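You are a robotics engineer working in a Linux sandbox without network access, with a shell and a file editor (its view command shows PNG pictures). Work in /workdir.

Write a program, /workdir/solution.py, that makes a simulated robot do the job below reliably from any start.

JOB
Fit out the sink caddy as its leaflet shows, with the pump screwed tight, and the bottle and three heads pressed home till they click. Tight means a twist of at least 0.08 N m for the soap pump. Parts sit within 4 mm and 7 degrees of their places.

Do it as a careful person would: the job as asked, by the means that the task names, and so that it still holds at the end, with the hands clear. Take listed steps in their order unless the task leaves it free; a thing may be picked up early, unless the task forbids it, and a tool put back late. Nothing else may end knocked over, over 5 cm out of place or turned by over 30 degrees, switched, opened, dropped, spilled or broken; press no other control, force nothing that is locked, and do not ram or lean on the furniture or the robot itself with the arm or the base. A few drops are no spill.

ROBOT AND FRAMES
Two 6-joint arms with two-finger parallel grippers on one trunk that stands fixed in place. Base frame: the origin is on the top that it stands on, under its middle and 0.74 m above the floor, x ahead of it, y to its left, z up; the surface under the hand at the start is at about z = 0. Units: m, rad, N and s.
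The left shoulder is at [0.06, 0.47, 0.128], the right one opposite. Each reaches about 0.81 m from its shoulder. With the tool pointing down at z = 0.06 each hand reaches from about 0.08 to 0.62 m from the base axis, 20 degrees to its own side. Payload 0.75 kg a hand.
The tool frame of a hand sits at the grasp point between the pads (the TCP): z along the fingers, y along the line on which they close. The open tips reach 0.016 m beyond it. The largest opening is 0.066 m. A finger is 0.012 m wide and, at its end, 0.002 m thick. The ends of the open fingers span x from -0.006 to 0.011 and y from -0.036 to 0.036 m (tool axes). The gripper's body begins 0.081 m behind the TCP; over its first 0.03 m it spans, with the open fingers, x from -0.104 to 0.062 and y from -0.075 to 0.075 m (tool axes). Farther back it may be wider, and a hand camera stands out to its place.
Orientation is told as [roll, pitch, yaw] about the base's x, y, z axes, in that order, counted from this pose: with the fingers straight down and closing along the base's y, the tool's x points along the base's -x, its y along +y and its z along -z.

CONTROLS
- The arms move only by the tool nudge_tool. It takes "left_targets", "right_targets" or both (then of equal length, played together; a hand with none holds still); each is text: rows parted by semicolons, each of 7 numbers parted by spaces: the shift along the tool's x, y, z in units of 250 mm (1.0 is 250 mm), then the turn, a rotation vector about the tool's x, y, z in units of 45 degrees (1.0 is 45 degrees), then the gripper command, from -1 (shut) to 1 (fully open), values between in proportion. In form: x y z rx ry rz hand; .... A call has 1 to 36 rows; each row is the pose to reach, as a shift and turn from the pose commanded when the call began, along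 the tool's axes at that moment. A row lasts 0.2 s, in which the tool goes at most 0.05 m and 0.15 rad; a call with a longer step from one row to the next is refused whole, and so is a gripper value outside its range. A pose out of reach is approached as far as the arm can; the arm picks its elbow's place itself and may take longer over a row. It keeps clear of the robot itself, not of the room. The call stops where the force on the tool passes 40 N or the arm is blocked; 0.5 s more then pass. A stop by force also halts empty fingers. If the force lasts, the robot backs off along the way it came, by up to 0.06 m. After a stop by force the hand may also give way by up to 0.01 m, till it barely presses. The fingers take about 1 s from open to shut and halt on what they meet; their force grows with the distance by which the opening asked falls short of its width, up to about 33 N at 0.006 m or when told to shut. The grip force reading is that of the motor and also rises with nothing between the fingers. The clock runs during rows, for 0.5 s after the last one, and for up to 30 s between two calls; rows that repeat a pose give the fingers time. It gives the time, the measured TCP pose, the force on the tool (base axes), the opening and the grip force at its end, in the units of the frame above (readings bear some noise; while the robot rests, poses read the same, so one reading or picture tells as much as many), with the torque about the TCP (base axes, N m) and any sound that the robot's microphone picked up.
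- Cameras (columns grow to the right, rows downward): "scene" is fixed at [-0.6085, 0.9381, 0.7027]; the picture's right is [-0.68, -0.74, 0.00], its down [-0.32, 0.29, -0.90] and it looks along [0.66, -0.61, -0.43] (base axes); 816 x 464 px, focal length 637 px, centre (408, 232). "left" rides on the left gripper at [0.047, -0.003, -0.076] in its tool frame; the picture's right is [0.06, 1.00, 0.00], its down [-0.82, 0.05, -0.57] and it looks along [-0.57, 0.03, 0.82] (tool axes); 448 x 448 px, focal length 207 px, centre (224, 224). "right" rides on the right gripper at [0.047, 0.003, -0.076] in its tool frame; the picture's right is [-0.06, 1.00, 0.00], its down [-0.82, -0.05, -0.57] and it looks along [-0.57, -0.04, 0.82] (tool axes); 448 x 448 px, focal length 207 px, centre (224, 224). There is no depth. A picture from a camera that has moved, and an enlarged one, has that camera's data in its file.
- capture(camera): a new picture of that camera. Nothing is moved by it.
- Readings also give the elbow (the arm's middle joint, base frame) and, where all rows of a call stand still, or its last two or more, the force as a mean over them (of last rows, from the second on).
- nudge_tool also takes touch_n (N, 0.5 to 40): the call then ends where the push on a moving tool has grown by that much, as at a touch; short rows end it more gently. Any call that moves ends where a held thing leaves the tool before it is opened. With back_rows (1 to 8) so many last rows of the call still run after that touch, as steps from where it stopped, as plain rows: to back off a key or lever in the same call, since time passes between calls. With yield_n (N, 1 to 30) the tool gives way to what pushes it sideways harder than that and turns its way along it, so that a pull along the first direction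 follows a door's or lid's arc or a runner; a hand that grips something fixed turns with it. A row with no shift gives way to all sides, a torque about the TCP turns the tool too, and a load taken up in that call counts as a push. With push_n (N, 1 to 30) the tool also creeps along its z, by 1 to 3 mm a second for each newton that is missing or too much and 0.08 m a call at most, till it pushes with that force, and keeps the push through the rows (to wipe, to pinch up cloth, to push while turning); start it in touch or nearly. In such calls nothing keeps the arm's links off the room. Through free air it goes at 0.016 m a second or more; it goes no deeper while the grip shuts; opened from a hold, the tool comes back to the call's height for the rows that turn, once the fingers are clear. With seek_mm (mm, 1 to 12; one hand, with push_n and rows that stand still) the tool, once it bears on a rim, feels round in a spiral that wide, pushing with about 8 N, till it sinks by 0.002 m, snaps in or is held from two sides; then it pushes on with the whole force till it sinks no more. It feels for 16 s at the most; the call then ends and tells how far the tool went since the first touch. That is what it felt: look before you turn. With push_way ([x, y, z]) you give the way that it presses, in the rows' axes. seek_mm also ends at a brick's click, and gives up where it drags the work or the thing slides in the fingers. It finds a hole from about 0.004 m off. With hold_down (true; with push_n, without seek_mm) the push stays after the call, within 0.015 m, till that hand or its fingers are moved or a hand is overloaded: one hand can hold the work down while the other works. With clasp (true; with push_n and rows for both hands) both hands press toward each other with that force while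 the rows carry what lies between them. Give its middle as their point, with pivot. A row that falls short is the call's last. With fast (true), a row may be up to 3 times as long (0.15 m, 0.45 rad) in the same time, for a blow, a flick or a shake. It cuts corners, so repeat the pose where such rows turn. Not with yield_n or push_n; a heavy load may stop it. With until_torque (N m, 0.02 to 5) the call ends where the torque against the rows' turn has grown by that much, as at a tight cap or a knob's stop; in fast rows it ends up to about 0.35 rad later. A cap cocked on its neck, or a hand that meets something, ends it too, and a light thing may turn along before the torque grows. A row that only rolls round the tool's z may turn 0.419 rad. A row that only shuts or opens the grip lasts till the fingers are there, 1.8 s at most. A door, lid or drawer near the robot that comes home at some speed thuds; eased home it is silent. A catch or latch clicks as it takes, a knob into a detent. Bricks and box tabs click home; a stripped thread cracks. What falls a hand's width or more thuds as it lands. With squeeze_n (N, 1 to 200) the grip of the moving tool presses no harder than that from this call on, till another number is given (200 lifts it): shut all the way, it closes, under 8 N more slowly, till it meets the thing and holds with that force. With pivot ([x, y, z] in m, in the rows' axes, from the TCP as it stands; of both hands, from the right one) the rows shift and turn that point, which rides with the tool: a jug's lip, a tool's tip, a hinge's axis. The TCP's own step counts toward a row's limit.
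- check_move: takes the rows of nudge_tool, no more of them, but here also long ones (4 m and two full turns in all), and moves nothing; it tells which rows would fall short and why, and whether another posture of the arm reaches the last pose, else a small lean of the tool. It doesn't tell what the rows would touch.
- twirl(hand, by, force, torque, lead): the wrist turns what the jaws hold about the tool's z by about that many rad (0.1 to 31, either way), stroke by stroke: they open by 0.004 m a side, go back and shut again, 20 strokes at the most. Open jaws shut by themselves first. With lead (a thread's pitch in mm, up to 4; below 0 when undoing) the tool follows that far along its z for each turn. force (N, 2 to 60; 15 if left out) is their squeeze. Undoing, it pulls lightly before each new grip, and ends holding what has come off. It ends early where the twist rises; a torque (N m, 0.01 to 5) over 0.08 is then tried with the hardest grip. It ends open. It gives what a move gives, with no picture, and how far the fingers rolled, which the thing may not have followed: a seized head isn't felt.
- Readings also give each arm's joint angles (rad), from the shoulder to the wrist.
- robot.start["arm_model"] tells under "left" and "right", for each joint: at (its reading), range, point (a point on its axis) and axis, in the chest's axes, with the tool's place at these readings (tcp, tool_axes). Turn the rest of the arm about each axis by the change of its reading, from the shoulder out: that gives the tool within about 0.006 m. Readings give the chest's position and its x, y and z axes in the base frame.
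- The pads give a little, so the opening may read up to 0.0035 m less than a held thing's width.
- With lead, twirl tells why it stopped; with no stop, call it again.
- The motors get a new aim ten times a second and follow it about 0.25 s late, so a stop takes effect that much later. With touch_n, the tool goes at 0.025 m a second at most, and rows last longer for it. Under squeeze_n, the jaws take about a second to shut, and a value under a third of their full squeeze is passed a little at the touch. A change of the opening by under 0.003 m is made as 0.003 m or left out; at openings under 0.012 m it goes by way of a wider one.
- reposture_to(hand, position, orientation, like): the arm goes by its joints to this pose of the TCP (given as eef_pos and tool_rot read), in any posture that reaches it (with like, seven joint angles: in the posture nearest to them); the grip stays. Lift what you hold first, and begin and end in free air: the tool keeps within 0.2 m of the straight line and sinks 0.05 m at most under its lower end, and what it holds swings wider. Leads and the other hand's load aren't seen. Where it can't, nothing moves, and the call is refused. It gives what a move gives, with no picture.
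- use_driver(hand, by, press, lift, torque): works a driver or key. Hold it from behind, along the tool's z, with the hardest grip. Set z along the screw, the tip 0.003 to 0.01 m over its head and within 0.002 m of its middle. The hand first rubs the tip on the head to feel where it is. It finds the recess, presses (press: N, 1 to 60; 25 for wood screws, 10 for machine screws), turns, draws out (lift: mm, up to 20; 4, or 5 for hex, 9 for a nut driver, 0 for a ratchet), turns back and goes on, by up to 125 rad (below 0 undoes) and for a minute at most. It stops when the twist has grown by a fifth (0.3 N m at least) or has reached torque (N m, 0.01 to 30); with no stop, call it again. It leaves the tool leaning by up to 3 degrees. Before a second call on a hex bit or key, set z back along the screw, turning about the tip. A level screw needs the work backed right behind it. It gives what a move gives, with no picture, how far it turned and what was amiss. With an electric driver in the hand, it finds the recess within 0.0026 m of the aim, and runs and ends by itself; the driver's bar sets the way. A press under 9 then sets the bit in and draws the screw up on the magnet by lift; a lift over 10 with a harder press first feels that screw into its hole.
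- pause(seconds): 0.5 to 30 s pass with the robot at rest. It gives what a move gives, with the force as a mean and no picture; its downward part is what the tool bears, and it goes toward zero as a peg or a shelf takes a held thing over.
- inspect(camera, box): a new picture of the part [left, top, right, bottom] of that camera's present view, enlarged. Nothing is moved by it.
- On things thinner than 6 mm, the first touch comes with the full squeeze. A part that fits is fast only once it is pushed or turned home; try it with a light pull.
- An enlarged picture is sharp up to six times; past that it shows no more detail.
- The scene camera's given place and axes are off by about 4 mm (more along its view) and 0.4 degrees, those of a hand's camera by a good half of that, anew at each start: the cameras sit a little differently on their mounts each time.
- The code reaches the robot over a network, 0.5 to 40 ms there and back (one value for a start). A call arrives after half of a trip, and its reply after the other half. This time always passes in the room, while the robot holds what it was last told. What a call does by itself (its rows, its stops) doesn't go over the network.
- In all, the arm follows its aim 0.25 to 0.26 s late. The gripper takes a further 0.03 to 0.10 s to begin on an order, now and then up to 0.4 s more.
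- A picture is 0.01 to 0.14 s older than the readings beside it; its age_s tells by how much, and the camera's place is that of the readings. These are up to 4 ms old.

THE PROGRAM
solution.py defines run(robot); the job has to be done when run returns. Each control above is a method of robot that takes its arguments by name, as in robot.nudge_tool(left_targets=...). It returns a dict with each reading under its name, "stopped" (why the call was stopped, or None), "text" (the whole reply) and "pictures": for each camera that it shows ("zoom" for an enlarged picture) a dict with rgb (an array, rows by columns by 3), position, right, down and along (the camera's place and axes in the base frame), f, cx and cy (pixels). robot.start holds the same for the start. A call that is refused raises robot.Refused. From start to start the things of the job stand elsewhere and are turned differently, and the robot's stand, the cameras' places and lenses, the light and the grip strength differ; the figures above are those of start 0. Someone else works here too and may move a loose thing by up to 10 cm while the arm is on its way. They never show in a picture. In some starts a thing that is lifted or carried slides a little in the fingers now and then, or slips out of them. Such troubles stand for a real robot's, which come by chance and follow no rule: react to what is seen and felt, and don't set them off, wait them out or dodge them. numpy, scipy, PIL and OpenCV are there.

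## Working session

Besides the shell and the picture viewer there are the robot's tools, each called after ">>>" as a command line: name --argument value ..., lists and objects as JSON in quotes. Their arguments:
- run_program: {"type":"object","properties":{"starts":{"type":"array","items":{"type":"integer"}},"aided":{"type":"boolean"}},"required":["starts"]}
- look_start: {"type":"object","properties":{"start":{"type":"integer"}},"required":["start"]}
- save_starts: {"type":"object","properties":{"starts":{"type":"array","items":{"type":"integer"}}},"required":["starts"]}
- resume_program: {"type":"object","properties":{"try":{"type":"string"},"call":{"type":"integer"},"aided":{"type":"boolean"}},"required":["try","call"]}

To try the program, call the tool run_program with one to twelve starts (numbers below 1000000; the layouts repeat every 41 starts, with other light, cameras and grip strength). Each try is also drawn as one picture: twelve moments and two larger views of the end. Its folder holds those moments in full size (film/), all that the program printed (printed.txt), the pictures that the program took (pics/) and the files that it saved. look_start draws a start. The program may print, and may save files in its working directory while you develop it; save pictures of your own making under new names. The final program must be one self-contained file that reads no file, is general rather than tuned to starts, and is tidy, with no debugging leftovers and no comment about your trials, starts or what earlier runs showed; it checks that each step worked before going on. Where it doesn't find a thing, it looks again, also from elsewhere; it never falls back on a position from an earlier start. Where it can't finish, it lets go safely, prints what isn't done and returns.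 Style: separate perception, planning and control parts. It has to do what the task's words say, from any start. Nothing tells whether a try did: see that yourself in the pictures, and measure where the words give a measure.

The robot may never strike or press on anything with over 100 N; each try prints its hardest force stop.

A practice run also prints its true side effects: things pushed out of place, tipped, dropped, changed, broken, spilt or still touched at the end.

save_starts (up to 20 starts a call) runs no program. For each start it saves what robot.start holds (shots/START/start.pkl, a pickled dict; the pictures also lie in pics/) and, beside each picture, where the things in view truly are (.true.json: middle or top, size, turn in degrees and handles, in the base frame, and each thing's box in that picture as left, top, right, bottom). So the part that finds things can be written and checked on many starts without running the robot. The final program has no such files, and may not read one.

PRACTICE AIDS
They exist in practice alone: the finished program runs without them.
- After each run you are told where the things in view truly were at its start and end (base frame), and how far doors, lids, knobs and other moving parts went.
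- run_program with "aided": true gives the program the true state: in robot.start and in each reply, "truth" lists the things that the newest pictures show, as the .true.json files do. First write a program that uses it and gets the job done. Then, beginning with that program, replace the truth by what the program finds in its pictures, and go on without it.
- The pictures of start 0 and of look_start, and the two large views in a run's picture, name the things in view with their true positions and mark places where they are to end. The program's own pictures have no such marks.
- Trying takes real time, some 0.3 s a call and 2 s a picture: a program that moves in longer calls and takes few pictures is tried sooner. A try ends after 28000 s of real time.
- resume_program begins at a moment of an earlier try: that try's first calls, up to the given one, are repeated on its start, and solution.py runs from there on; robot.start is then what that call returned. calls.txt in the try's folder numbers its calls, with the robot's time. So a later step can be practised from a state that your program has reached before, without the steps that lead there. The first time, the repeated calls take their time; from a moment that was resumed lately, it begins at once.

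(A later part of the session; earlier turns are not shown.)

>>> run_program --starts '[1,2,3,4,5,6,7,22]'

```text
start 1: the program ran to its end; ended at 1515 s after 1029 calls; force stops 0; side effects: none; picture: runs/056_start1/film.png
truly, at the start (base frame, m): sink caddy middle [0.327, -0.105, 0.021], turned -89.0 degrees; caddy divider middle [0.471, 0.219, 0.032], turned -95.0 degrees; caddy divider middle [0.468, 0.174, 0.032], turned -95.0 degrees; washing-up pad middle [0.428, 0.373, 0.013], turned -164.0 degrees; washing-up pad middle [0.446, -0.073, 0.013], turned 173.0 degrees; washing-up pad middle [0.192, -0.111, 0.013], turned 19.0 degrees; dish brush handle middle [0.402, -0.373, 0.054], turned -76.0 degrees; cup brush handle middle [0.325, -0.367, 0.064], turned -99.0 degrees; dish soap bottle middle [0.186, 0.15, 0.027], turned -161.0 degrees; soap pump middle [0.159, 0.03, 0.017], turned -18.0 degrees; pump head middle [0.27, -0.304, 0.011], turned -127.0 degrees; dish brush head middle [0.556, -0.462, 0.022], turned 88.0 degrees; cup brush head middle [0.391, -0.429, 0.02], turned -6.0 degrees; packing block middle [0.468, 0.174, 0.034], turned -95.0 degrees; caddy leaflet middle [0.619, -0.136, 0.133], turned -89.0 degrees
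truly, at the end (base frame, m): sink caddy middle [0.326, -0.103, 0.021], turned -89.0 degrees; caddy divider middle [0.326, -0.099, 0.038], turned -89.0 degrees; caddy divider middle [0.325, -0.064, 0.038], turned -89.0 degrees; washing-up pad middle [0.326, -0.044, 0.053], turned 91.0 degrees; washing-up pad middle [0.327, -0.082, 0.053], turned -89.0 degrees; washing-up pad middle [0.325, -0.118, 0.053], turned 91.0 degrees; dish brush handle middle [0.327, -0.166, 0.064], turned -79.0 degrees; cup brush handle middle [0.328, -0.221, 0.074], turned -65.0 degrees; dish soap bottle middle [0.324, 0.009, 0.058], turned 91.0 degrees; soap pump middle [0.324, 0.009, 0.083], turned 169.0 degrees; pump head middle [0.324, -0.005, 0.133], turned -89.0 degrees; dish brush head middle [0.327, -0.166, 0.127], turned 77.0 degrees; cup brush head middle [0.328, -0.22, 0.155], turned -59.0 degrees
Trying again: there is no free way for the arm.
Trying again: the blue pad does not sit right yet.
All parts are fitted.
snap pop snap snap snap snap

start 2: the program ran to its end; ended at 1839 s after 1281 calls; force stops 1, the hardest at 41 N; side effects: none; picture: runs/056_start2/film.png
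truly, at the start (base frame, m): sink caddy middle [0.341, 0.05, 0.021], turned 118.0 degrees; caddy divider middle [0.417, 0.352, 0.032], turned -88.0 degrees; caddy divider middle [0.419, 0.307, 0.032], turned -88.0 degrees; washing-up pad middle [0.096, 0.23, 0.013], turned 34.0 degrees; washing-up pad middle [0.338, 0.573, 0.013], turned 149.0 degrees; washing-up pad middle [0.298, 0.357, 0.013], turned -134.0 degrees; dish brush handle middle [0.412, -0.149, 0.054], turned -96.0 degrees; cup brush handle middle [0.393, -0.197, 0.064], turned -97.0 degrees; dish soap bottle middle [0.145, 0.034, 0.027], turned -58.0 degrees; soap pump middle [0.354, 0.308, 0.017], turned 99.0 degrees; pump head middle [0.098, -0.205, 0.011], turned 159.0 degrees; dish brush head middle [0.297, -0.19, 0.022], turned 76.0 degrees; cup brush head middle [0.463, -0.212, 0.02], turned -165.0 degrees; packing block middle [0.419, 0.307, 0.034], turned -88.0 degrees; caddy leaflet middle [0.61, 0.125, 0.133], turned -88.0 degrees
truly, at the end (base frame, m): sink caddy middle [0.342, 0.05, 0.021], turned 117.0 degrees; caddy divider middle [0.344, 0.046, 0.038], turned 117.0 degrees; caddy divider middle [0.36, 0.015, 0.038], turned 117.0 degrees; washing-up pad middle [0.368, -0.003, 0.053], turned 117.0 degrees; washing-up pad middle [0.35, 0.032, 0.053], turned -63.0 degrees; washing-up pad middle [0.336, 0.06, 0.053], turned -64.0 degrees; dish brush handle middle [0.314, 0.106, 0.064], turned 151.0 degrees; cup brush handle middle [0.287, 0.156, 0.074], turned -29.0 degrees; dish soap bottle middle [0.393, -0.05, 0.059], turned -153.0 degrees; soap pump middle [0.393, -0.05, 0.084], turned 159.0 degrees; pump head middle [0.387, -0.038, 0.134], turned 116.0 degrees; dish brush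 head middle [0.314, 0.106, 0.127], turned -167.0 degrees; cup brush head middle [0.287, 0.155, 0.155], turned -78.0 degrees; packing block middle [0.419, 0.307, 0.034], turned -88.0 degrees
Trying again: the second divider does not sit right yet.
Trying again: the pump head does not sit right yet.
All parts are fitted.
snap pop snap pop snap snap snap

start 3: the program ran to its end; ended at 1823 s after 1306 calls; force stops 0; side effects: none; picture: runs/056_start3/film.png
truly, at the start (base frame, m): sink caddy middle [0.316, 0.123, 0.021], turned -90.0 degrees; caddy divider middle [0.394, 0.44, 0.032], turned -78.0 degrees; caddy divider middle [0.404, 0.396, 0.032], turned -78.0 degrees; washing-up pad middle [0.047, 0.169, 0.013], turned 96.0 degrees; washing-up pad middle [0.2, 0.071, 0.013], turned 173.0 degrees; washing-up pad middle [0.181, 0.221, 0.013], turned -58.0 degrees; dish brush handle middle [0.402, -0.159, 0.054], turned -105.0 degrees; cup brush handle middle [0.455, -0.245, 0.064], turned -92.0 degrees; dish soap bottle middle [0.293, 0.39, 0.027], turned 103.0 degrees; soap pump middle [0.42, 0.08, 0.017], turned -179.0 degrees; pump head middle [0.219, -0.134, 0.011], turned 115.0 degrees; dish brush head middle [0.397, -0.287, 0.022], turned 108.0 degrees; cup brush head middle [0.157, -0.009, 0.02], turned -164.0 degrees; packing block middle [0.404, 0.396, 0.034], turned -78.0 degrees; caddy leaflet middle [0.6, 0.201, 0.133], turned -87.0 degrees
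truly, at the end (base frame, m): sink caddy middle [0.316, 0.123, 0.021], turned -90.0 degrees; caddy divider middle [0.317, 0.128, 0.038], turned -90.0 degrees; caddy divider middle [0.316, 0.163, 0.038], turned -90.0 degrees; washing-up pad middle [0.317, 0.18, 0.053], turned -91.0 degrees; washing-up pad middle [0.316, 0.145, 0.053], turned 90.0 degrees; washing-up pad middle [0.315, 0.111, 0.053], turned 90.0 degrees; dish brush handle middle [0.316, 0.061, 0.064], turned -83.0 degrees; cup brush handle middle [0.315, 0.005, 0.074], turned -70.0 degrees; dish soap bottle middle [0.317, 0.236, 0.058], turned -90.0 degrees; soap pump middle [0.317, 0.236, 0.083], turned -148.0 degrees; pump head middle [0.317, 0.222, 0.133], turned -90.0 degrees; dish brush head middle [0.316, 0.061, 0.127], turned 139.0 degrees; cup brush head middle [0.314, 0.005, 0.156], turned 74.0 degrees; packing block middle [0.404, 0.326, 0.034], turned -89.0 degrees
Trying again: no way was found to bring the second divider to its place.
Trying again: no way was found to bring the second divider to its place.
Trying again: the bottle is not where it was expected.
Trying again: the pump is not where it was expected.
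Trying again: the blue pad does not sit right yet.
All parts are fitted.
snap pop snap snap snap snap

start 4: the program ran to its end; ended at 1744 s after 1199 calls; force stops 1, the hardest at 41 N; side effects: none; picture: runs/056_start4/film.png
truly, at the start (base frame, m): sink caddy middle [0.244, 0.101, 0.021], turned 90.0 degrees; caddy divider middle [0.462, 0.402, 0.032], turned -87.0 degrees; caddy divider middle [0.465, 0.357, 0.032], turned -87.0 degrees; washing-up pad middle [0.25, 0.399, 0.013], turned 66.0 degrees; washing-up pad middle [0.005, 0.113, 0.013], turned 107.0 degrees; washing-up pad middle [0.127, 0.303, 0.013], turned 36.0 degrees; dish brush handle middle [0.387, -0.2, 0.054], turned -80.0 degrees; cup brush handle middle [0.411, -0.268, 0.064], turned -55.0 degrees; dish soap bottle middle [0.117, 0.059, 0.027], turned 136.0 degrees; soap pump middle [0.378, 0.17, 0.017], turned 42.0 degrees; pump head middle [0.135, -0.168, 0.011], turned 147.0 degrees; cup brush head middle [0.273, -0.09, 0.02], turned -5.0 degrees; packing block middle [0.465, 0.357, 0.034], turned -87.0 degrees; caddy leaflet middle [0.569, 0.025, 0.133], turned -89.0 degrees
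truly, at the end (base frame, m): sink caddy middle [0.243, 0.101, 0.021], turned 90.0 degrees; caddy divider middle [0.243, 0.096, 0.038], turned 90.0 degrees; caddy divider middle [0.242, 0.061, 0.038], turned -90.0 degrees; washing-up pad middle [0.244, 0.043, 0.053], turned -87.0 degrees; washing-up pad middle [0.245, 0.08, 0.053], turned -89.0 degrees; washing-up pad middle [0.243, 0.113, 0.053], turned -90.0 degrees; dish brush handle middle [0.244, 0.163, 0.064], turned -26.0 degrees; cup brush handle middle [0.245, 0.22, 0.074], turned 168.0 degrees; dish soap bottle middle [0.243, -0.012, 0.058], turned 180.0 degrees; soap pump middle [0.243, -0.012, 0.083], turned 161.0 degrees; pump head middle [0.243, 0.001, 0.133], turned 89.0 degrees; dish brush head middle [0.244, 0.163, 0.127], turned -145.0 degrees; cup brush head middle [0.245, 0.22, 0.155], turned -117.0 degrees; packing block middle [0.464, 0.355, 0.034], turned -87.0 degrees
Trying again: the red pad does not sit right yet.
All parts are fitted.
snap pop snap snap snap

start 5: the program ran to its end; ended at 1899 s after 1388 calls; force stops 2, the hardest at 42 N; side effects: none; picture: runs/056_start5/film.png
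truly, at the start (base frame, m): sink caddy middle [0.383, -0.07, 0.021], turned -107.0 degrees; caddy divider middle [0.513, 0.296, 0.032], turned -108.0 degrees; caddy divider middle [0.499, 0.253, 0.032], turned -108.0 degrees; washing-up pad middle [0.152, 0.304, 0.013], turned -154.0 degrees; washing-up pad middle [0.375, 0.348, 0.013], turned 61.0 degrees; washing-up pad middle [0.203, -0.105, 0.013], turned -113.0 degrees; dish brush handle middle [0.297, -0.332, 0.054], turned -91.0 degrees; cup brush handle middle [0.34, -0.352, 0.064], turned -89.0 degrees; dish soap bottle middle [0.109, 0.093, 0.027], turned -122.0 degrees; soap pump middle [0.448, 0.174, 0.017], turned -13.0 degrees; pump head middle [0.13, -0.234, 0.011], turned -101.0 degrees; dish brush head middle [0.347, -0.493, 0.022], turned -145.0 degrees; cup brush head middle [0.233, -0.318, 0.02], turned -89.0 degrees; packing block middle [0.499, 0.253, 0.034], turned -108.0 degrees; caddy leaflet middle [0.617, -0.126, 0.133], turned -88.0 degrees
truly, at the end (base frame, m): sink caddy middle [0.382, -0.069, 0.021], turned -106.0 degrees; caddy divider middle [0.384, -0.064, 0.038], turned -106.0 degrees; caddy divider middle [0.393, -0.03, 0.038], turned -106.0 degrees; washing-up pad middle [0.4, -0.013, 0.053], turned 71.0 degrees; washing-up pad middle [0.388, -0.048, 0.053], turned 74.0 degrees; washing-up pad middle [0.38, -0.08, 0.053], turned 74.0 degrees; dish brush handle middle [0.365, -0.129, 0.064], turned 17.0 degrees; cup brush handle middle [0.349, -0.182, 0.074], turned -110.0 degrees; dish soap bottle middle [0.414, 0.039, 0.058], turned 164.0 degrees; soap pump middle [0.414, 0.039, 0.083], turned 158.0 degrees; pump head middle [0.41, 0.026, 0.133], turned -106.0 degrees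; dish brush head middle [0.365, -0.129, 0.127], turned -122.0 degrees; cup brush head middle [0.349, -0.182, 0.155], turned -120.0 degrees; packing block middle [0.499, 0.256, 0.034], turned -107.0 degrees
Trying again: stopped in row 4 (left hand): the force on the tool passed its limit at 42 N (the readings are from after the stop); the commanded pose is now the measured one.
Trying again: stopped in row 3 (right hand): the force on the tool passed its limit at 40 N (the readings are from after the stop); the commanded pose is now the measured one.
Trying again: the fingers did not get hold of the blue pad.
Trying again: the yellow pad is not where it was expected.
All parts are fitted.
snap pop snap snap snap snap

start 6: the program ran to its end; ended at 1628 s after 1173 calls; force stops 0; side effects: none; picture: runs/056_start6/film.png
truly, at the start (base frame, m): sink caddy middle [0.326, 0.086, 0.021], turned -89.0 degrees; caddy divider middle [0.473, 0.474, 0.032], turned -124.0 degrees; caddy divider middle [0.448, 0.437, 0.032], turned -124.0 degrees; washing-up pad middle [0.281, 0.482, 0.013], turned -84.0 degrees; washing-up pad middle [0.064, 0.263, 0.013], turned 145.0 degrees; washing-up pad middle [0.456, 0.239, 0.013], turned -60.0 degrees; dish brush handle middle [0.463, -0.03, 0.054], turned -106.0 degrees; cup brush handle middle [0.294, -0.277, 0.064], turned -68.0 degrees; dish soap bottle middle [0.075, 0.117, 0.027], turned -118.0 degrees; soap pump middle [0.289, 0.386, 0.017], turned -180.0 degrees; pump head middle [0.185, -0.006, 0.011], turned 59.0 degrees; dish brush head middle [0.566, -0.212, 0.022], turned -179.0 degrees; cup brush head middle [0.134, -0.134, 0.02], turned -15.0 degrees; packing block middle [0.448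, 0.437, 0.034], turned -124.0 degrees; caddy leaflet middle [0.626, 0.069, 0.133], turned -90.0 degrees
truly, at the end (base frame, m): sink caddy middle [0.326, 0.086, 0.021], turned -89.0 degrees; caddy divider middle [0.325, 0.091, 0.038], turned -89.0 degrees; caddy divider middle [0.324, 0.126, 0.038], turned -89.0 degrees; washing-up pad middle [0.324, 0.144, 0.053], turned 92.0 degrees; washing-up pad middle [0.326, 0.108, 0.053], turned -88.0 degrees; washing-up pad middle [0.326, 0.071, 0.053], turned 91.0 degrees; dish brush handle middle [0.328, 0.025, 0.064], turned -44.0 degrees; cup brush handle middle [0.328, -0.031, 0.074], turned 150.0 degrees; dish soap bottle middle [0.323, 0.2, 0.058], turned -88.0 degrees; soap pump middle [0.323, 0.2, 0.083], turned -120.0 degrees; pump head middle [0.323, 0.187, 0.133], turned -89.0 degrees; dish brush head middle [0.328, 0.025, 0.127], turned -148.0 degrees; cup brush head middle [0.328, -0.031, 0.155], turned -89.0 degrees; packing block middle [0.446, 0.436, 0.034], turned -125.0 degrees
Trying again: the pump head is not where it was expected.
Trying again: the fingers met something on their way in.
All parts are fitted.
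snap pop snap snap snap snap

start 7: the program ran to its end; ended at 1521 s after 1044 calls; force stops 0; side effects: none; picture: runs/056_start7/film.png
truly, at the start (base frame, m): sink caddy middle [0.352, -0.1, 0.021], turned -89.0 degrees; caddy divider middle [0.312, 0.218, 0.032], turned -89.0 degrees; caddy divider middle [0.313, 0.173, 0.032], turned -89.0 degrees; washing-up pad middle [0.044, 0.221, 0.013], turned -163.0 degrees; washing-up pad middle [0.466, -0.069, 0.013], turned -170.0 degrees; washing-up pad middle [0.185, 0.307, 0.013], turned 113.0 degrees; dish brush handle middle [0.269, -0.321, 0.054], turned -103.0 degrees; cup brush handle middle [0.34, -0.333, 0.064], turned -123.0 degrees; dish soap bottle middle [0.187, 0.123, 0.027], turned -51.0 degrees; soap pump middle [0.134, -0.07, 0.017], turned -75.0 degrees; pump head middle [0.225, -0.063, 0.011], turned -43.0 degrees; dish brush head middle [0.237, -0.185, 0.022], turned 161.0 degrees; cup brush head middle [0.434, -0.373, 0.02], turned 139.0 degrees; packing block middle [0.313, 0.173, 0.034], turned -89.0 degrees
truly, at the end (base frame, m): sink caddy middle [0.351, -0.1, 0.021], turned -88.0 degrees; caddy divider middle [0.35, -0.095, 0.038], turned 92.0 degrees; caddy divider middle [0.35, -0.061, 0.038], turned -88.0 degrees; washing-up pad middle [0.349, -0.044, 0.053], turned -89.0 degrees; washing-up pad middle [0.35, -0.079, 0.053], turned 92.0 degrees; washing-up pad middle [0.352, -0.114, 0.053], turned -88.0 degrees; dish brush handle middle [0.353, -0.162, 0.064], turned -166.0 degrees; cup brush handle middle [0.355, -0.217, 0.074], turned -163.0 degrees; dish soap bottle middle [0.348, 0.013, 0.058], turned -179.0 degrees; soap pump middle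 [0.348, 0.013, 0.083], turned -163.0 degrees; pump head middle [0.349, 0.0, 0.134], turned -89.0 degrees; dish brush head middle [0.353, -0.162, 0.127], turned 24.0 degrees; cup brush head middle [0.355, -0.218, 0.155], turned -165.0 degrees; packing block middle [0.312, 0.174, 0.034], turned -89.0 degrees
Trying again: the pump is not where it was expected.
Trying again: the red pad does not sit right yet.
All parts are fitted.
snap pop snap snap snap snap

start 22: the program ran to its end; ended at 1787 s after 1295 calls; force stops 0; side effects: none; picture: runs/056_start22/film.png
truly, at the start (base frame, m): sink caddy middle [0.34, -0.1, 0.021], turned -90.0 degrees; caddy divider middle [0.444, 0.228, 0.032], turned -104.0 degrees; caddy divider middle [0.433, 0.184, 0.032], turned -104.0 degrees; washing-up pad middle [0.459, 0.353, 0.013], turned -35.0 degrees; washing-up pad middle [0.242, 0.228, 0.013], turned 85.0 degrees; washing-up pad middle [0.453, 0.015, 0.013], turned 113.0 degrees; dish brush handle middle [0.432, -0.335, 0.054], turned -63.0 degrees; cup brush handle middle [0.513, -0.398, 0.064], turned -96.0 degrees; dish soap bottle middle [0.116, -0.064, 0.027], turned -16.0 degrees; soap pump middle [0.223, -0.117, 0.017], turned -106.0 degrees; pump head middle [0.204, 0.08, 0.011], turned 145.0 degrees; cup brush head middle [0.364, -0.391, 0.02], turned 143.0 degrees; packing block middle [0.433, 0.184, 0.034], turned -104.0 degrees; caddy leaflet middle [0.619, -0.142, 0.133], turned -90.0 degrees
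truly, at the end (base frame, m): sink caddy middle [0.34, -0.101, 0.021], turned -90.0 degrees; caddy divider middle [0.339, -0.096, 0.038], turned -90.0 degrees; caddy divider middle [0.339, -0.061, 0.038], turned -90.0 degrees; washing-up pad middle [0.341, -0.042, 0.053], turned 90.0 degrees; washing-up pad middle [0.34, -0.08, 0.053], turned -90.0 degrees; washing-up pad middle [0.338, -0.115, 0.053], turned 92.0 degrees; dish brush handle middle [0.34, -0.162, 0.064], turned 8.0 degrees; cup brush handle middle [0.34, -0.219, 0.074], turned -99.0 degrees; dish soap bottle middle [0.339, 0.013, 0.058], turned 180.0 degrees; soap pump middle [0.339, 0.013, 0.083], turned -172.0 degrees; pump head middle [0.339, -0.001, 0.133], turned -90.0 degrees; dish brush head middle [0.34, -0.162, 0.127], turned 35.0 degrees; cup brush head middle [0.341, -0.219, 0.155], turned -121.0 degrees; packing block middle [0.431, 0.185, 0.034], turned -103.0 degrees
Trying again: stopped in row 6 (left hand): the held thing left the tool; the commanded pose is now the measured one.
Trying again: the dish head is not where it was expected.
Trying again: the blue pad does not sit right yet.
Trying again: the yellow pad does not sit right yet.
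All parts are fitted.
snap pop snap snap snap snap
```

```bash
cd /workdir && cat dev/lg.sh && ls dev/src && wc -l dev/src/*
```

```text
#!/bin/bash
# lg.sh RUN_START [from-pattern] [lines]
f=$(ls -d /workdir/runs/$(printf %03d $((10#${1%_*})))_start${1#*_})/log.txt
cut -c1-150 $f | grep -v "confirm\|caddy sup\|check_move None" | sed -n "/${2:-.}/,\$p" | head -${3:-150}
00_head.py
10_shapes.py
15_parts.py
20_kinematics.py
30_vision.py
35_calibration.py
40_detection.py
45_world.py
50_space.py
55_regrasp.py
70_control.py
80_explore.py
85_skills.py
90_job.py
   300 dev/src/00_head.py
    47 dev/src/10_shapes.py
   144 dev/src/15_parts.py
   158 dev/src/20_kinematics.py
   199 dev/src/30_vision.py
   112 dev/src/35_calibration.py
   172 dev/src/40_detection.py
   160 dev/src/45_world.py
   205 dev/src/50_space.py
   234 dev/src/55_regrasp.py
   210 dev/src/70_control.py
   145 dev/src/80_explore.py
   406 dev/src/85_skills.py
   179 dev/src/90_job.py
  2671 total
```

```bash
cd /workdir && cat dev/src/85_skills*
```

```text
# ======================================================================================
# Control: picking up, setting down and fitting
# ======================================================================================

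THREAD, PITCH, TIGHT = 4 * np.pi, 3 * MM, 0.14
DABS = np.array([(0, 0), (0, 0), (0.8, 0), (-0.8, 0), (0, 0.8), (0, -0.8)]) * MM


def circling(force, turns):
    """Forces for successive rows: steadily downward, with a small part that goes round."""
    angle = np.arange(6 * turns) * 60 * DEG
    sway = min(0.4 * force, 2.0) * np.c_[np.cos(angle), np.sin(angle), 0 * angle]
    return np.vstack([sway, np.zeros((2, 3))]) - force * UP


def upright(tool, axis):
    """The tool at its height and roll, pointing straight down the vertical through this point."""
    return shift(*axis[:2], tool[2, 3]) @ spin(2, np.arctan2(-tool[1, 0], -tool[0, 0])) @ DOWNWARD


class Fitter(Explorer):
    """The skills of the job. Each raises Trouble when what it sees or feels is not as planned."""

    def view_of(self, hand, shape, T):
        outline = apply(T, shape.centre + 1.15 * (shape.points - shape.centre))
        return [self.rig.close_up(self.rig.station(hand.side), outline)]

    def check(self, guess, name, views):
        SHOW(name, guess, views, self)  #DEV
        if guess.support < 0.55:
            raise Trouble(f"the {name} is not where it was expected")

    def look_at(self, hand, thing, reach):
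        """Refines the pose of a thing that rests on the table or stands in another."""
        views = self.view_of(hand, thing.shape, thing.pose)
        guess = self.world.refine(thing, views, self.blockers(thing), reach)
        self.check(guess, thing.name, views)
        self.world.put(thing, guess.pose)

    def load_guess(self, hand, shift_doubt, turn_doubt, slide=0.0, turn=0.0):
        """The part in the hand; it can only slide and turn between the pads."""
        load, tool = hand.load, hand.tool
        prior = certainty((shift_doubt, 0.5 * MM, shift_doubt), (1.5 * DEG, turn_doubt, 1.5 * DEG), tool[:3, :3])
        T = raised(tool, -slide) @ shift(z=10 * MM) @ spin(1, turn) @ shift(z=-10 * MM) @ load.pose
        return Guess(load.shape, T, prior, apply(inverse(load.pose), 10 * MM * UP))

    def look_at_load(self, hand):
        """Checks that the part is still in the hand and finds how it sits there."""
        part = hand.load.part
        if not hand.holds():
            raise Trouble(f"the {part.name} has slipped out of the fingers")
        views, best = self.view_of(hand, part.shape, hand.tool @ hand.load.pose), None
        for slide, turn in itertools.product((0, 7 * MM, 14 * MM), np.array([0, -12, 12, -25, 25]) * DEG):
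            if best is None or best.support < 0.75:
                guess = self.load_guess(hand, 2 * MM, 4 * DEG, slide, turn)
                fit([guess], views, narrowing(6 * MM), self.blockers(part))
                best = guess if best is None or guess.support > best.support + 0.05 else best
        self.check(best, part.name + " in the hand", views)
        hand.load.pose = inverse(hand.tool) @ best.pose

    def draw_back(self, hand, tool, distance, upward):
        """Takes the hand to the tool pose and back from there, as far as the arm has room."""
        poses = np.array([hand.arm.backed(tool, share * distance, upward) for share in (0, 0.25, 0.5, 0.75, 1)])
        q, room = hand.arm.solve(poses)
        possible = (room > -0.02) & self.space(hand).fits_arm(q, 0)
        self.rig.slide(hand, *poses[:1 + np.argmin(np.r_[possible[1:], False])])

    def close_in(self, hand, part, stance):
        """Takes the open fingers from the hover to both sides of the part."""
        self.rig.slide(hand, hand.arm.backed(part.pose @ stance.hold.tool, 30 * MM, stance.upward))
        self.look_at(hand, part, 3 * MM)
        self.rig.grip(hand, stance.hold.gap)
        self.ease_in(hand, part.pose @ stance.hold.tool, stance.upward)

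    def ease_in(self, hand, tool, upward):
        for distance, rounds in ((18 * MM, 2), (4 * MM, 1), (0, 3)):
            miss = self.rig.ease(hand, hand.arm.backed(tool, distance, upward), rounds, 1 * MM)
        LOG("   eased in", miss * 1e3, hand.force)  #DEV
        if length(miss) > 5 * MM:
            raise Trouble("the fingers met something on their way in")

    def grasp(self, hand, part, hold, T):
        """Shuts the fingers on the part that stands at T."""
        self.rig.pinch(hand, part.kind.soft)
        LOG("   grasp gap", hand.gap)  #DEV
        least = 0.5 * hold.width if part.kind.soft else max(hold.width - 6 * MM, 1 * MM)
        if not least < hand.gap < hold.width + 2 * MM:
            self.rig.grip(hand, hold.gap)
            raise Trouble(f"the fingers did not get hold of the {part.name}")
        held = inverse(hand.tool) @ T
        held[1, 3] -= apply(held, apply(hold.tool, 10 * MM * UP))[1]
        hand.load = Load(part, hold, held, hand.gap)

    def approach(self, part, stance):
        """Brings a hand's open fingers to both sides of a part; returns the hand."""
        hand = self.rig.hands[stance.side]
        self.go(self.rig.other(hand), PARKED)
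        part.pose = stance.place
        self.remap()
        self.go_to(hand, hand.arm.backed(stance.tool, HOVER, stance.upward))
        if part.rider_of is self.world.block:
            self.look_at(hand, part.rider_of, 6 * MM)
        self.look_at(hand, part, 6 * MM)
        self.rig.check_reach(hand, part.pose @ stance.hold.tool)
        self.close_in(hand, part, stance)
        return hand

    def take(self, part, stance):
        hand = self.approach(part, stance)
        self.grasp(hand, part, stance.hold, part.pose)
        part.pose = part.rider_of = part.packed = None
        self.remap()
        return hand

    def pick(self, part, stance):
        depth = part.depth
        hand = self.take(part, stance)
        self.draw_back(hand, raised(hand.tool, depth), 20 * MM, 1)
        self.look_at_load(hand)

    def tool_for(self, hand, place):
        return hand.arm.within_reach(place @ inverse(hand.load.pose), place[:3, 3], 4 * DEG)

    def let_go(self, hand, stance, carrier, tool):
        """Leaves the part on the carrier (None for the table), centred at this pose of the tool."""
        part = hand.load.part
        part.pose, part.rider_of = tool @ hand.load.pose, carrier
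        self.withdraw(hand, stance, tool)

    def withdraw(self, hand, stance, tool):
        """Opens the fingers as wide as there is room, centres them at the tool pose and draws them back."""
        hand.load = None
        gap, wide = stance.hold.gap, min(stance.hold.gap + 12 * MM, OPEN)
        roomy = self.space(hand).with_gap(wide).fits_hand(hand.q[None], 4 * MM)[0]
        self.rig.grip(hand, wide if roomy else gap)
        self.rig.ease(hand, tool, 2, 2 * MM)
        self.draw_back(hand, tool, HOVER, stance.upward)
        self.rig.grip(hand, OPEN)
        self.remap()

    def set_down(self, hand, stance):
        part = hand.load.part
        self.go_to(hand, hand.arm.backed(self.tool_for(hand, raised(stance.place, 8 * MM)), 20 * MM, 1))
        self.look_at_load(hand)
        for height, rounds in ((6 * MM, 1), (2 * MM, 2), (-1.5 * MM, 1)):
            miss = self.rig.ease(hand, self.tool_for(hand, raised(stance.place, height)), rounds)
        LOG("   set down miss", miss * 1e3, hand.force)  #DEV
        self.let_go(hand, stance, None, hand.tool)
        part.pose = stance.place
        self.look_at(hand, part, 6 * MM)

    def put_away(self, hand):
        """Lowers the load onto open table, however it hangs in the fingers, and lets go."""
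        drop = max(apply(hand.load.pose, hand.load.part.shape.points)[:, 2].max(), 17 * MM)
        tools = np.array([shift(*spot[:2], drop + 2 * MM) @ spin(2, yaw * DEG) @ DOWNWARD
                          for spot in open_spots(self.terrain) for yaw in (0, 90, -90)]).reshape(-1, 4, 4)
        q, room = hand.arm.solve(raised(tools, 40 * MM))
        good = (np.minimum(room, hand.arm.solve(tools)[1]) > 0.1) & self.space(hand).allows(q, 15 * MM)
        if not good.any():
            raise Trouble(f"there is no room for the {hand.load.part.name}")
        self.go(hand, q[np.argmax(good)])
        with suppress(Trouble):
            self.rig.slide(hand, tools[np.argmax(good)], touch_n=5)
        self.go(hand, hand.q)
        hand.load = None
        self.rig.grip(hand, OPEN)
        self.draw_back(hand, hand.tool, HOVER, 1)

    def hand_over(self, giver, giving, taking):
        part, taker = giver.load.part, self.rig.other(giver)
        self.go(taker, PARKED)
        self.go_to(giver, self.tool_for(giver, giving.place))
        self.look_at_load(giver)
        T = giver.tool @ giver.load.pose
        self.go_to(taker, taker.arm.backed(T @ taking.hold.tool, 2 * HOVER, 0))
        for distance, reach in ((HOVER, 5 * MM), (30 * MM, 3 * MM)):
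            self.rig.slide(taker, taker.arm.backed(T @ taking.hold.tool, distance, 0))
            views = self.view_of(taker, part.shape, T)
            guess = Guess(part.shape, T, certainty(reach / 2, 1.5 * DEG))
            fit([guess], views, narrowing(reach), self.blockers(part))
            self.check(guess, part.name + " in the other hand", views)
            T = guess.pose
        self.rig.grip(taker, taking.hold.gap)
        self.ease_in(taker, T @ taking.hold.tool, 0)
        self.grasp(taker, part, taking.hold, T)
        self.withdraw(giver, giving, giver.tool)
        self.draw_back(giver, giver.tool, HOVER / 2, 0)
        self.look_at_load(taker)
        self.go(giver, PARKED)

    def watch(self, hand, points, tools):
        """Takes the other hand to where it sees the points, clear of this one at these tool poses."""
        watcher = self.rig.other(hand)
        centres, radii = arm_balls(hand.arm, np.vstack([hand.q, hand.arm.solve(np.array(tools))[0]]))
        space = Space(watcher.arm, self.terrain, (centres.reshape(-1, 3), np.tile(radii, len(centres)) + 0.025))
        blockers = Solids.joined([POLE.solids, arm_solids(hand.arm, hand.q, hand.gap), *self.blockers()])
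        self.go(watcher, best_view(space, watcher.q, points, blockers, (hand.tool @ hand.arm.mount)[:3, 3]))

    def site_views(self, hand, part, T):
        """Both hand cameras' views of the caddy and of the part, which is about at T. If the caddy
        has shifted, the model follows it."""
        caddy = self.world.caddy
        site = np.vstack([apply(place, part.shape.points) for place in (T, self.world.seat_of(part))])
        targets = np.vstack([site + 12 * MM, site - 12 * MM]), apply(caddy.pose, CADDY.points * 1.1)
        stations = [self.rig.station(h.side) for h in (hand, self.rig.other(hand))]
        views = [self.rig.close_up(station, points) for station in stations for points in targets]
        guess = refit(caddy, caddy.pose, views[1::2], self.blockers(caddy), 9 * MM)
        self.check(guess, caddy.name, views[1::2])
        self.world.put(caddy, guess.pose)
        return views

    def fit_site(self, views, part, guess, reach):
        """Fits the part's guess, its parent and the caddy at once, as the first camera's arm reckons them."""
        parent, caddy = part.parent, self.world.caddy
        guesses = {caddy: Guess(CADDY, caddy.pose, certainty((reach, reach, 0.7 * MM), (0.15 * DEG, 0.15 * DEG, 7 * reach)))}
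        if parent is not caddy:
            guesses[parent] = Guess(parent.shape, parent.pose, certainty((reach / 2, reach / 2, 1 * MM), 2 * DEG))
        guesses[part] = guess
        fit(list(guesses.values()), views, narrowing(reach), self.blockers(*guesses),
            {views[-1].station: certainty(1 * MM, 0.15 * DEG)})
        for thing, fitted in guesses.items():
            self.check(fitted, thing.name, views)
        self.world.put(caddy, levelled(guesses[caddy].pose))
        if parent is not caddy:
            self.world.put(parent, guesses[parent].pose)

    def over_seat(self, hand, place):
        """The posture that holds the load a little above its entry, aside from whatever stands close."""
        steps = [spin(2, heading * DEG)[:3, 0] * aside * MM for aside in (0, 4, 8, 12) for heading in range(0, 360, 45)]
        tools = [self.tool_for(hand, shift(*step) @ raised(place, hand.load.part.entry + 15 * MM)) for step in steps]
        q, room = hand.arm.solve(np.array(tools))
        free = sum(self.space(hand).allows(q, margin) & (room > -0.02) for margin in (4 * MM, 7 * MM))
        return q[np.argmax(free)]

    def offer(self, hand, stance):
        """Brings the held part to just over its seat; returns its pose when seated."""
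        part = hand.load.part
        variant = inverse(self.world.seat_of(part)) @ stance.place
        self.go(hand, self.over_seat(hand, stance.place))
        self.look_at_load(hand)
        rim = apply(self.world.seat_of(part), ring(part.entry + 6 * MM, 0.03, count=12))
        self.watch(hand, rim, [stance.tool, hand.arm.backed(stance.tool, HOVER, stance.upward)])
        guess = self.load_guess(hand, 1.5 * MM, 3 * DEG)
        self.fit_site(self.site_views(hand, part, guess.pose), part, guess, 4 * MM)
        hand.load.pose = inverse(hand.tool) @ guess.pose
        return self.world.seat_of(part) @ variant

    def height_over(self, hand, place):
        return (hand.tool @ hand.load.pose)[2, 3] - place[2, 3]

    def bear_on(self, hand, place, lead, forces):
        """Bears on the mouth of the held part, aimed at the place from lead below where it is. The
        aim gives way where the caddy guides the part; elsewhere it is steered back to the middle."""
        load, part, height = hand.load, hand.load.part, self.height_over(hand, place)
        mouth = part.kind.mouth * UP
        aside = (apply(hand.tool @ load.pose, mouth) - apply(place, mouth)) * [1, 1, 0]
        if part.parent is self.world.caddy and not part.kind.soft:
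            load.trim = aside / 2 * (height < part.entry - 4 * MM)
        else:
            load.trim = np.clip(load.trim - aside / 2, -3 * MM, 3 * MM)
        there = shift(*load.trim) @ raised(place, height - lead)
        end = apply(there, part.shape.centre * UP) - part.shape.centre * UP + mouth
        self.rig.bear(hand, self.tool_for(hand, there), end, forces)
        LOG("   bear", round(-forces[-1][2], 1), (apply(hand.tool @ load.pose, mouth) - apply(place, mouth)) * 1e3, hand.force, hand.gap)  #DEV

    def back_out(self, hand, place):
        part = hand.load.part
        self.rig.slide(hand, self.tool_for(hand, raised(place, part.entry + 15 * MM)), speed=0.04)
        part.rider_of = None
        raise Stuck(f"the {part.name} does not go in")

    def enter(self, hand, place, rim):
        """Dabs the held part at its opening, whose rim it meets at this height, till it is in."""
        self.rig.ease(hand, self.tool_for(hand, raised(place, rim + 8 * MM)))
        for dab in DABS:
            for height, rounds in ((4 * MM, 5), (0, 1), (-3 * MM, 1)):
                self.rig.ease(hand, self.tool_for(hand, raised(place @ shift(*dab), rim + height)), rounds)
                LOG("   at", round(height * 1e3, 1), ((hand.tool @ hand.load.pose)[:3, 3] - place[:3, 3]) * 1e3, hand.force)  #DEV
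            if self.height_over(hand, place) > rim - 2.5 * MM:
                self.bear_on(hand, place, 1.5 * MM, circling(2.5, 2))
            if self.height_over(hand, place) < rim - 2.5 * MM:
                return
        self.back_out(hand, place)

    def sink(self, hand, place):
        """Lets the held part down with a light, circling push till it stops; returns its height."""
        part, height, force, stalls = hand.load.part, self.height_over(hand, place), 2.0, 0
        while stalls < (3 if height > (7 if part.fastening else 2) * MM else 1) and height > -4 * MM and force < 13:
            sliding = force == 2 and 20 * MM < height < part.entry - 5 * MM
            lead = np.clip(height - 18 * MM, 2 * MM, 7 * MM) if sliding else 1.5 * MM
            self.bear_on(hand, place, lead, circling(force, 1 if sliding else 2))
            sunk, height = height - self.height_over(hand, place), self.height_over(hand, place)
            if sunk > 0.8 * MM:
                force, stalls = max(force - sunk / (2 * MM), 2.0), 0
            else:
                force, stalls = force + 1.5, stalls + (hand.force[2] > 3)
        return height

    def press(self, hand, place, latches):
        """Pushes on the held part, harder and harder, till so many latches have clicked in all."""
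        force = 10
        with suppress(Trouble):
            while self.rig.latches < latches and force < 50 and hand.force[2] < 35 \
                    and self.height_over(hand, place) > -5 * MM:
                self.bear_on(hand, place, 0, np.array([-force * UP] * 4))
                force += 4

    def push_home(self, hand, place, latches):
        """Takes the held part, which has entered, to its seat."""
        part = hand.load.part
        part.rider_of = part.parent
        heard = self.rig.latches
        if self.sink(hand, place) > 11 * MM and self.rig.latches <= heard and not part.fast:
            self.back_out(hand, place)
        self.press(hand, place, latches)

    def release(self, hand, stance, place):
        """Takes the push off the held part, which is about at the place, and lets go of it there."""
        part = hand.load.part
        if part.kind.soft:
            self.rig.ease(hand, self.tool_for(hand, raised(place, 0.5 * MM)), 4, 0.8 * MM)
        else:
            self.bear_on(hand, place, 0, np.array([-0.5 * UP] * 3))
        SNAP(self, hand, "down")  #DEV
        self.let_go(hand, stance, part.parent, self.tool_for(hand, raised(place, self.height_over(hand, place))))

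    def insert(self, hand, stance):
        part = hand.load.part
        place = self.offer(hand, stance)
        for rim in sorted({part.entry, part.entry - part.kind.mouth}, reverse=True):
            self.enter(hand, place, rim)
        self.push_home(hand, place, self.rig.latches + 1 if part.fastening == "click" else -np.inf)
        self.release(hand, stance, place)

    def reseat(self, part, stance, latches):
        """Lifts a part that stands in its parent a little, which frees it if it is jammed and lets
        a latch take again, and pushes it home. Returns the hand."""
        seats = self.world.seat_of(part) @ part.kind.symmetries
        place = seats[np.argmax(np.trace(inverse(stance.place) @ seats, axis1=1, axis2=2))]
        hand = self.take(part, stance)
        if part.fast:
            place = hand.tool @ hand.load.pose
        part.rider_of, height = part.parent, self.height_over(hand, place)
        for lift in (4 * MM, 8 * MM):
            self.rig.ease(hand, self.tool_for(hand, raised(place, height + lift)), 2, 1 * MM)
        self.push_home(hand, place, latches)
        self.release(hand, stance, place)
        return hand

    def push(self, part, stance, latches):
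        """Presses on the top part of a stack with the fingertips. Returns the hand."""
        hand = self.approach(part, stance)
        place, part.pose = part.pose, None
        hand.load = Load(part, stance.hold, inverse(stance.hold.tool), hand.gap)
        self.remap()
        self.press(hand, place, latches)
        hand.load, part.pose = None, place
        self.draw_back(hand, hand.tool, HOVER, stance.upward)
        self.rig.grip(hand, OPEN)
        self.remap()
        return hand

    def turn(self, hand, axis, angle):
        """Turns the hand about the upright axis, bearing down lightly. Returns the twist that it meets."""
        T = upright(hand.tool, axis)
        self.rig.bear(hand, T, T[:3, 3], np.tile(-6 * UP, (int(angle / 0.13) + 3, 1)), hand.arm.sign * angle)
        LOG("   turn", round(angle, 2), hand.tool[:3, 3] * 1e3, hand.force, round(hand.torque[2], 2))  #DEV
        return hand.torque[2]

    def stroke(self, hand, part, axis, end):
        """Turns the gripped part till the wrist's roll is at the end, the part is tight or the
        fingers slip off it. Returns the angle."""
        start, sign = hand.q[5], hand.arm.sign
        twist = [self.turn(hand, axis, angle) for angle in (0, 0, 0.15)][-1]
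        while not part.fast and sign * (end - hand.q[5]) > 0.3 and length(hand.tool[:2, 3] - axis[:2]) < 4 * MM:
            before, twist = twist, self.turn(hand, axis, 0.3)
            part.fast = (before + twist) / 2 > TIGHT
        return sign * (hand.q[5] - start)

    def screw(self, part, stance, route):
        """Turns the part down its thread, stroke by stroke, in a grip that slips before the thread
        can strip. Returns the hand."""
        hand = self.approach(part, stance)
        axis, turned = (part.pose @ stance.hold.tool)[:3, 3], 0.0
        start, end = route.roll_span(hand.side, hand.q)[::int(hand.arm.sign)]
        while not part.fast and turned < 1.5 * THREAD:
            self.rig.grip(hand, stance.hold.gap)
            self.rig.follow(hand, densely([hand.q, np.r_[hand.q[:5], start]], 0.02))
            height = stance.tool[2, 3] - PITCH * min(turned, THREAD) / (2 * np.pi)
            self.rig.ease(hand, upright(raised(hand.tool, height - hand.tool[2, 3]), axis), 3, 1 * MM)
            self.rig.grip(hand, 0, 18 if turned < THREAD + 1 else 26)
            turned += max(self.stroke(hand, part, axis, end), 0.5)
        self.withdraw(hand, stance, upright(hand.tool, axis))
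        return hand

    def verify(self, hand, part):
        """Finds out how a part stands in or on its parent."""
        views = self.site_views(hand, part, part.pose)
        guess = self.world.find_over_seat(part, views, self.blockers(part))
        guess = Guess(part.shape, guess.pose, certainty(2 * MM, 3 * DEG))
        self.fit_site(views, part, guess, 4 * MM)
        self.world.put(part, guess.pose)
        self.remap()
        LOG("   misfit", np.array(self.world.misfit(part)) / [MM, MM, DEG])  #DEV
```

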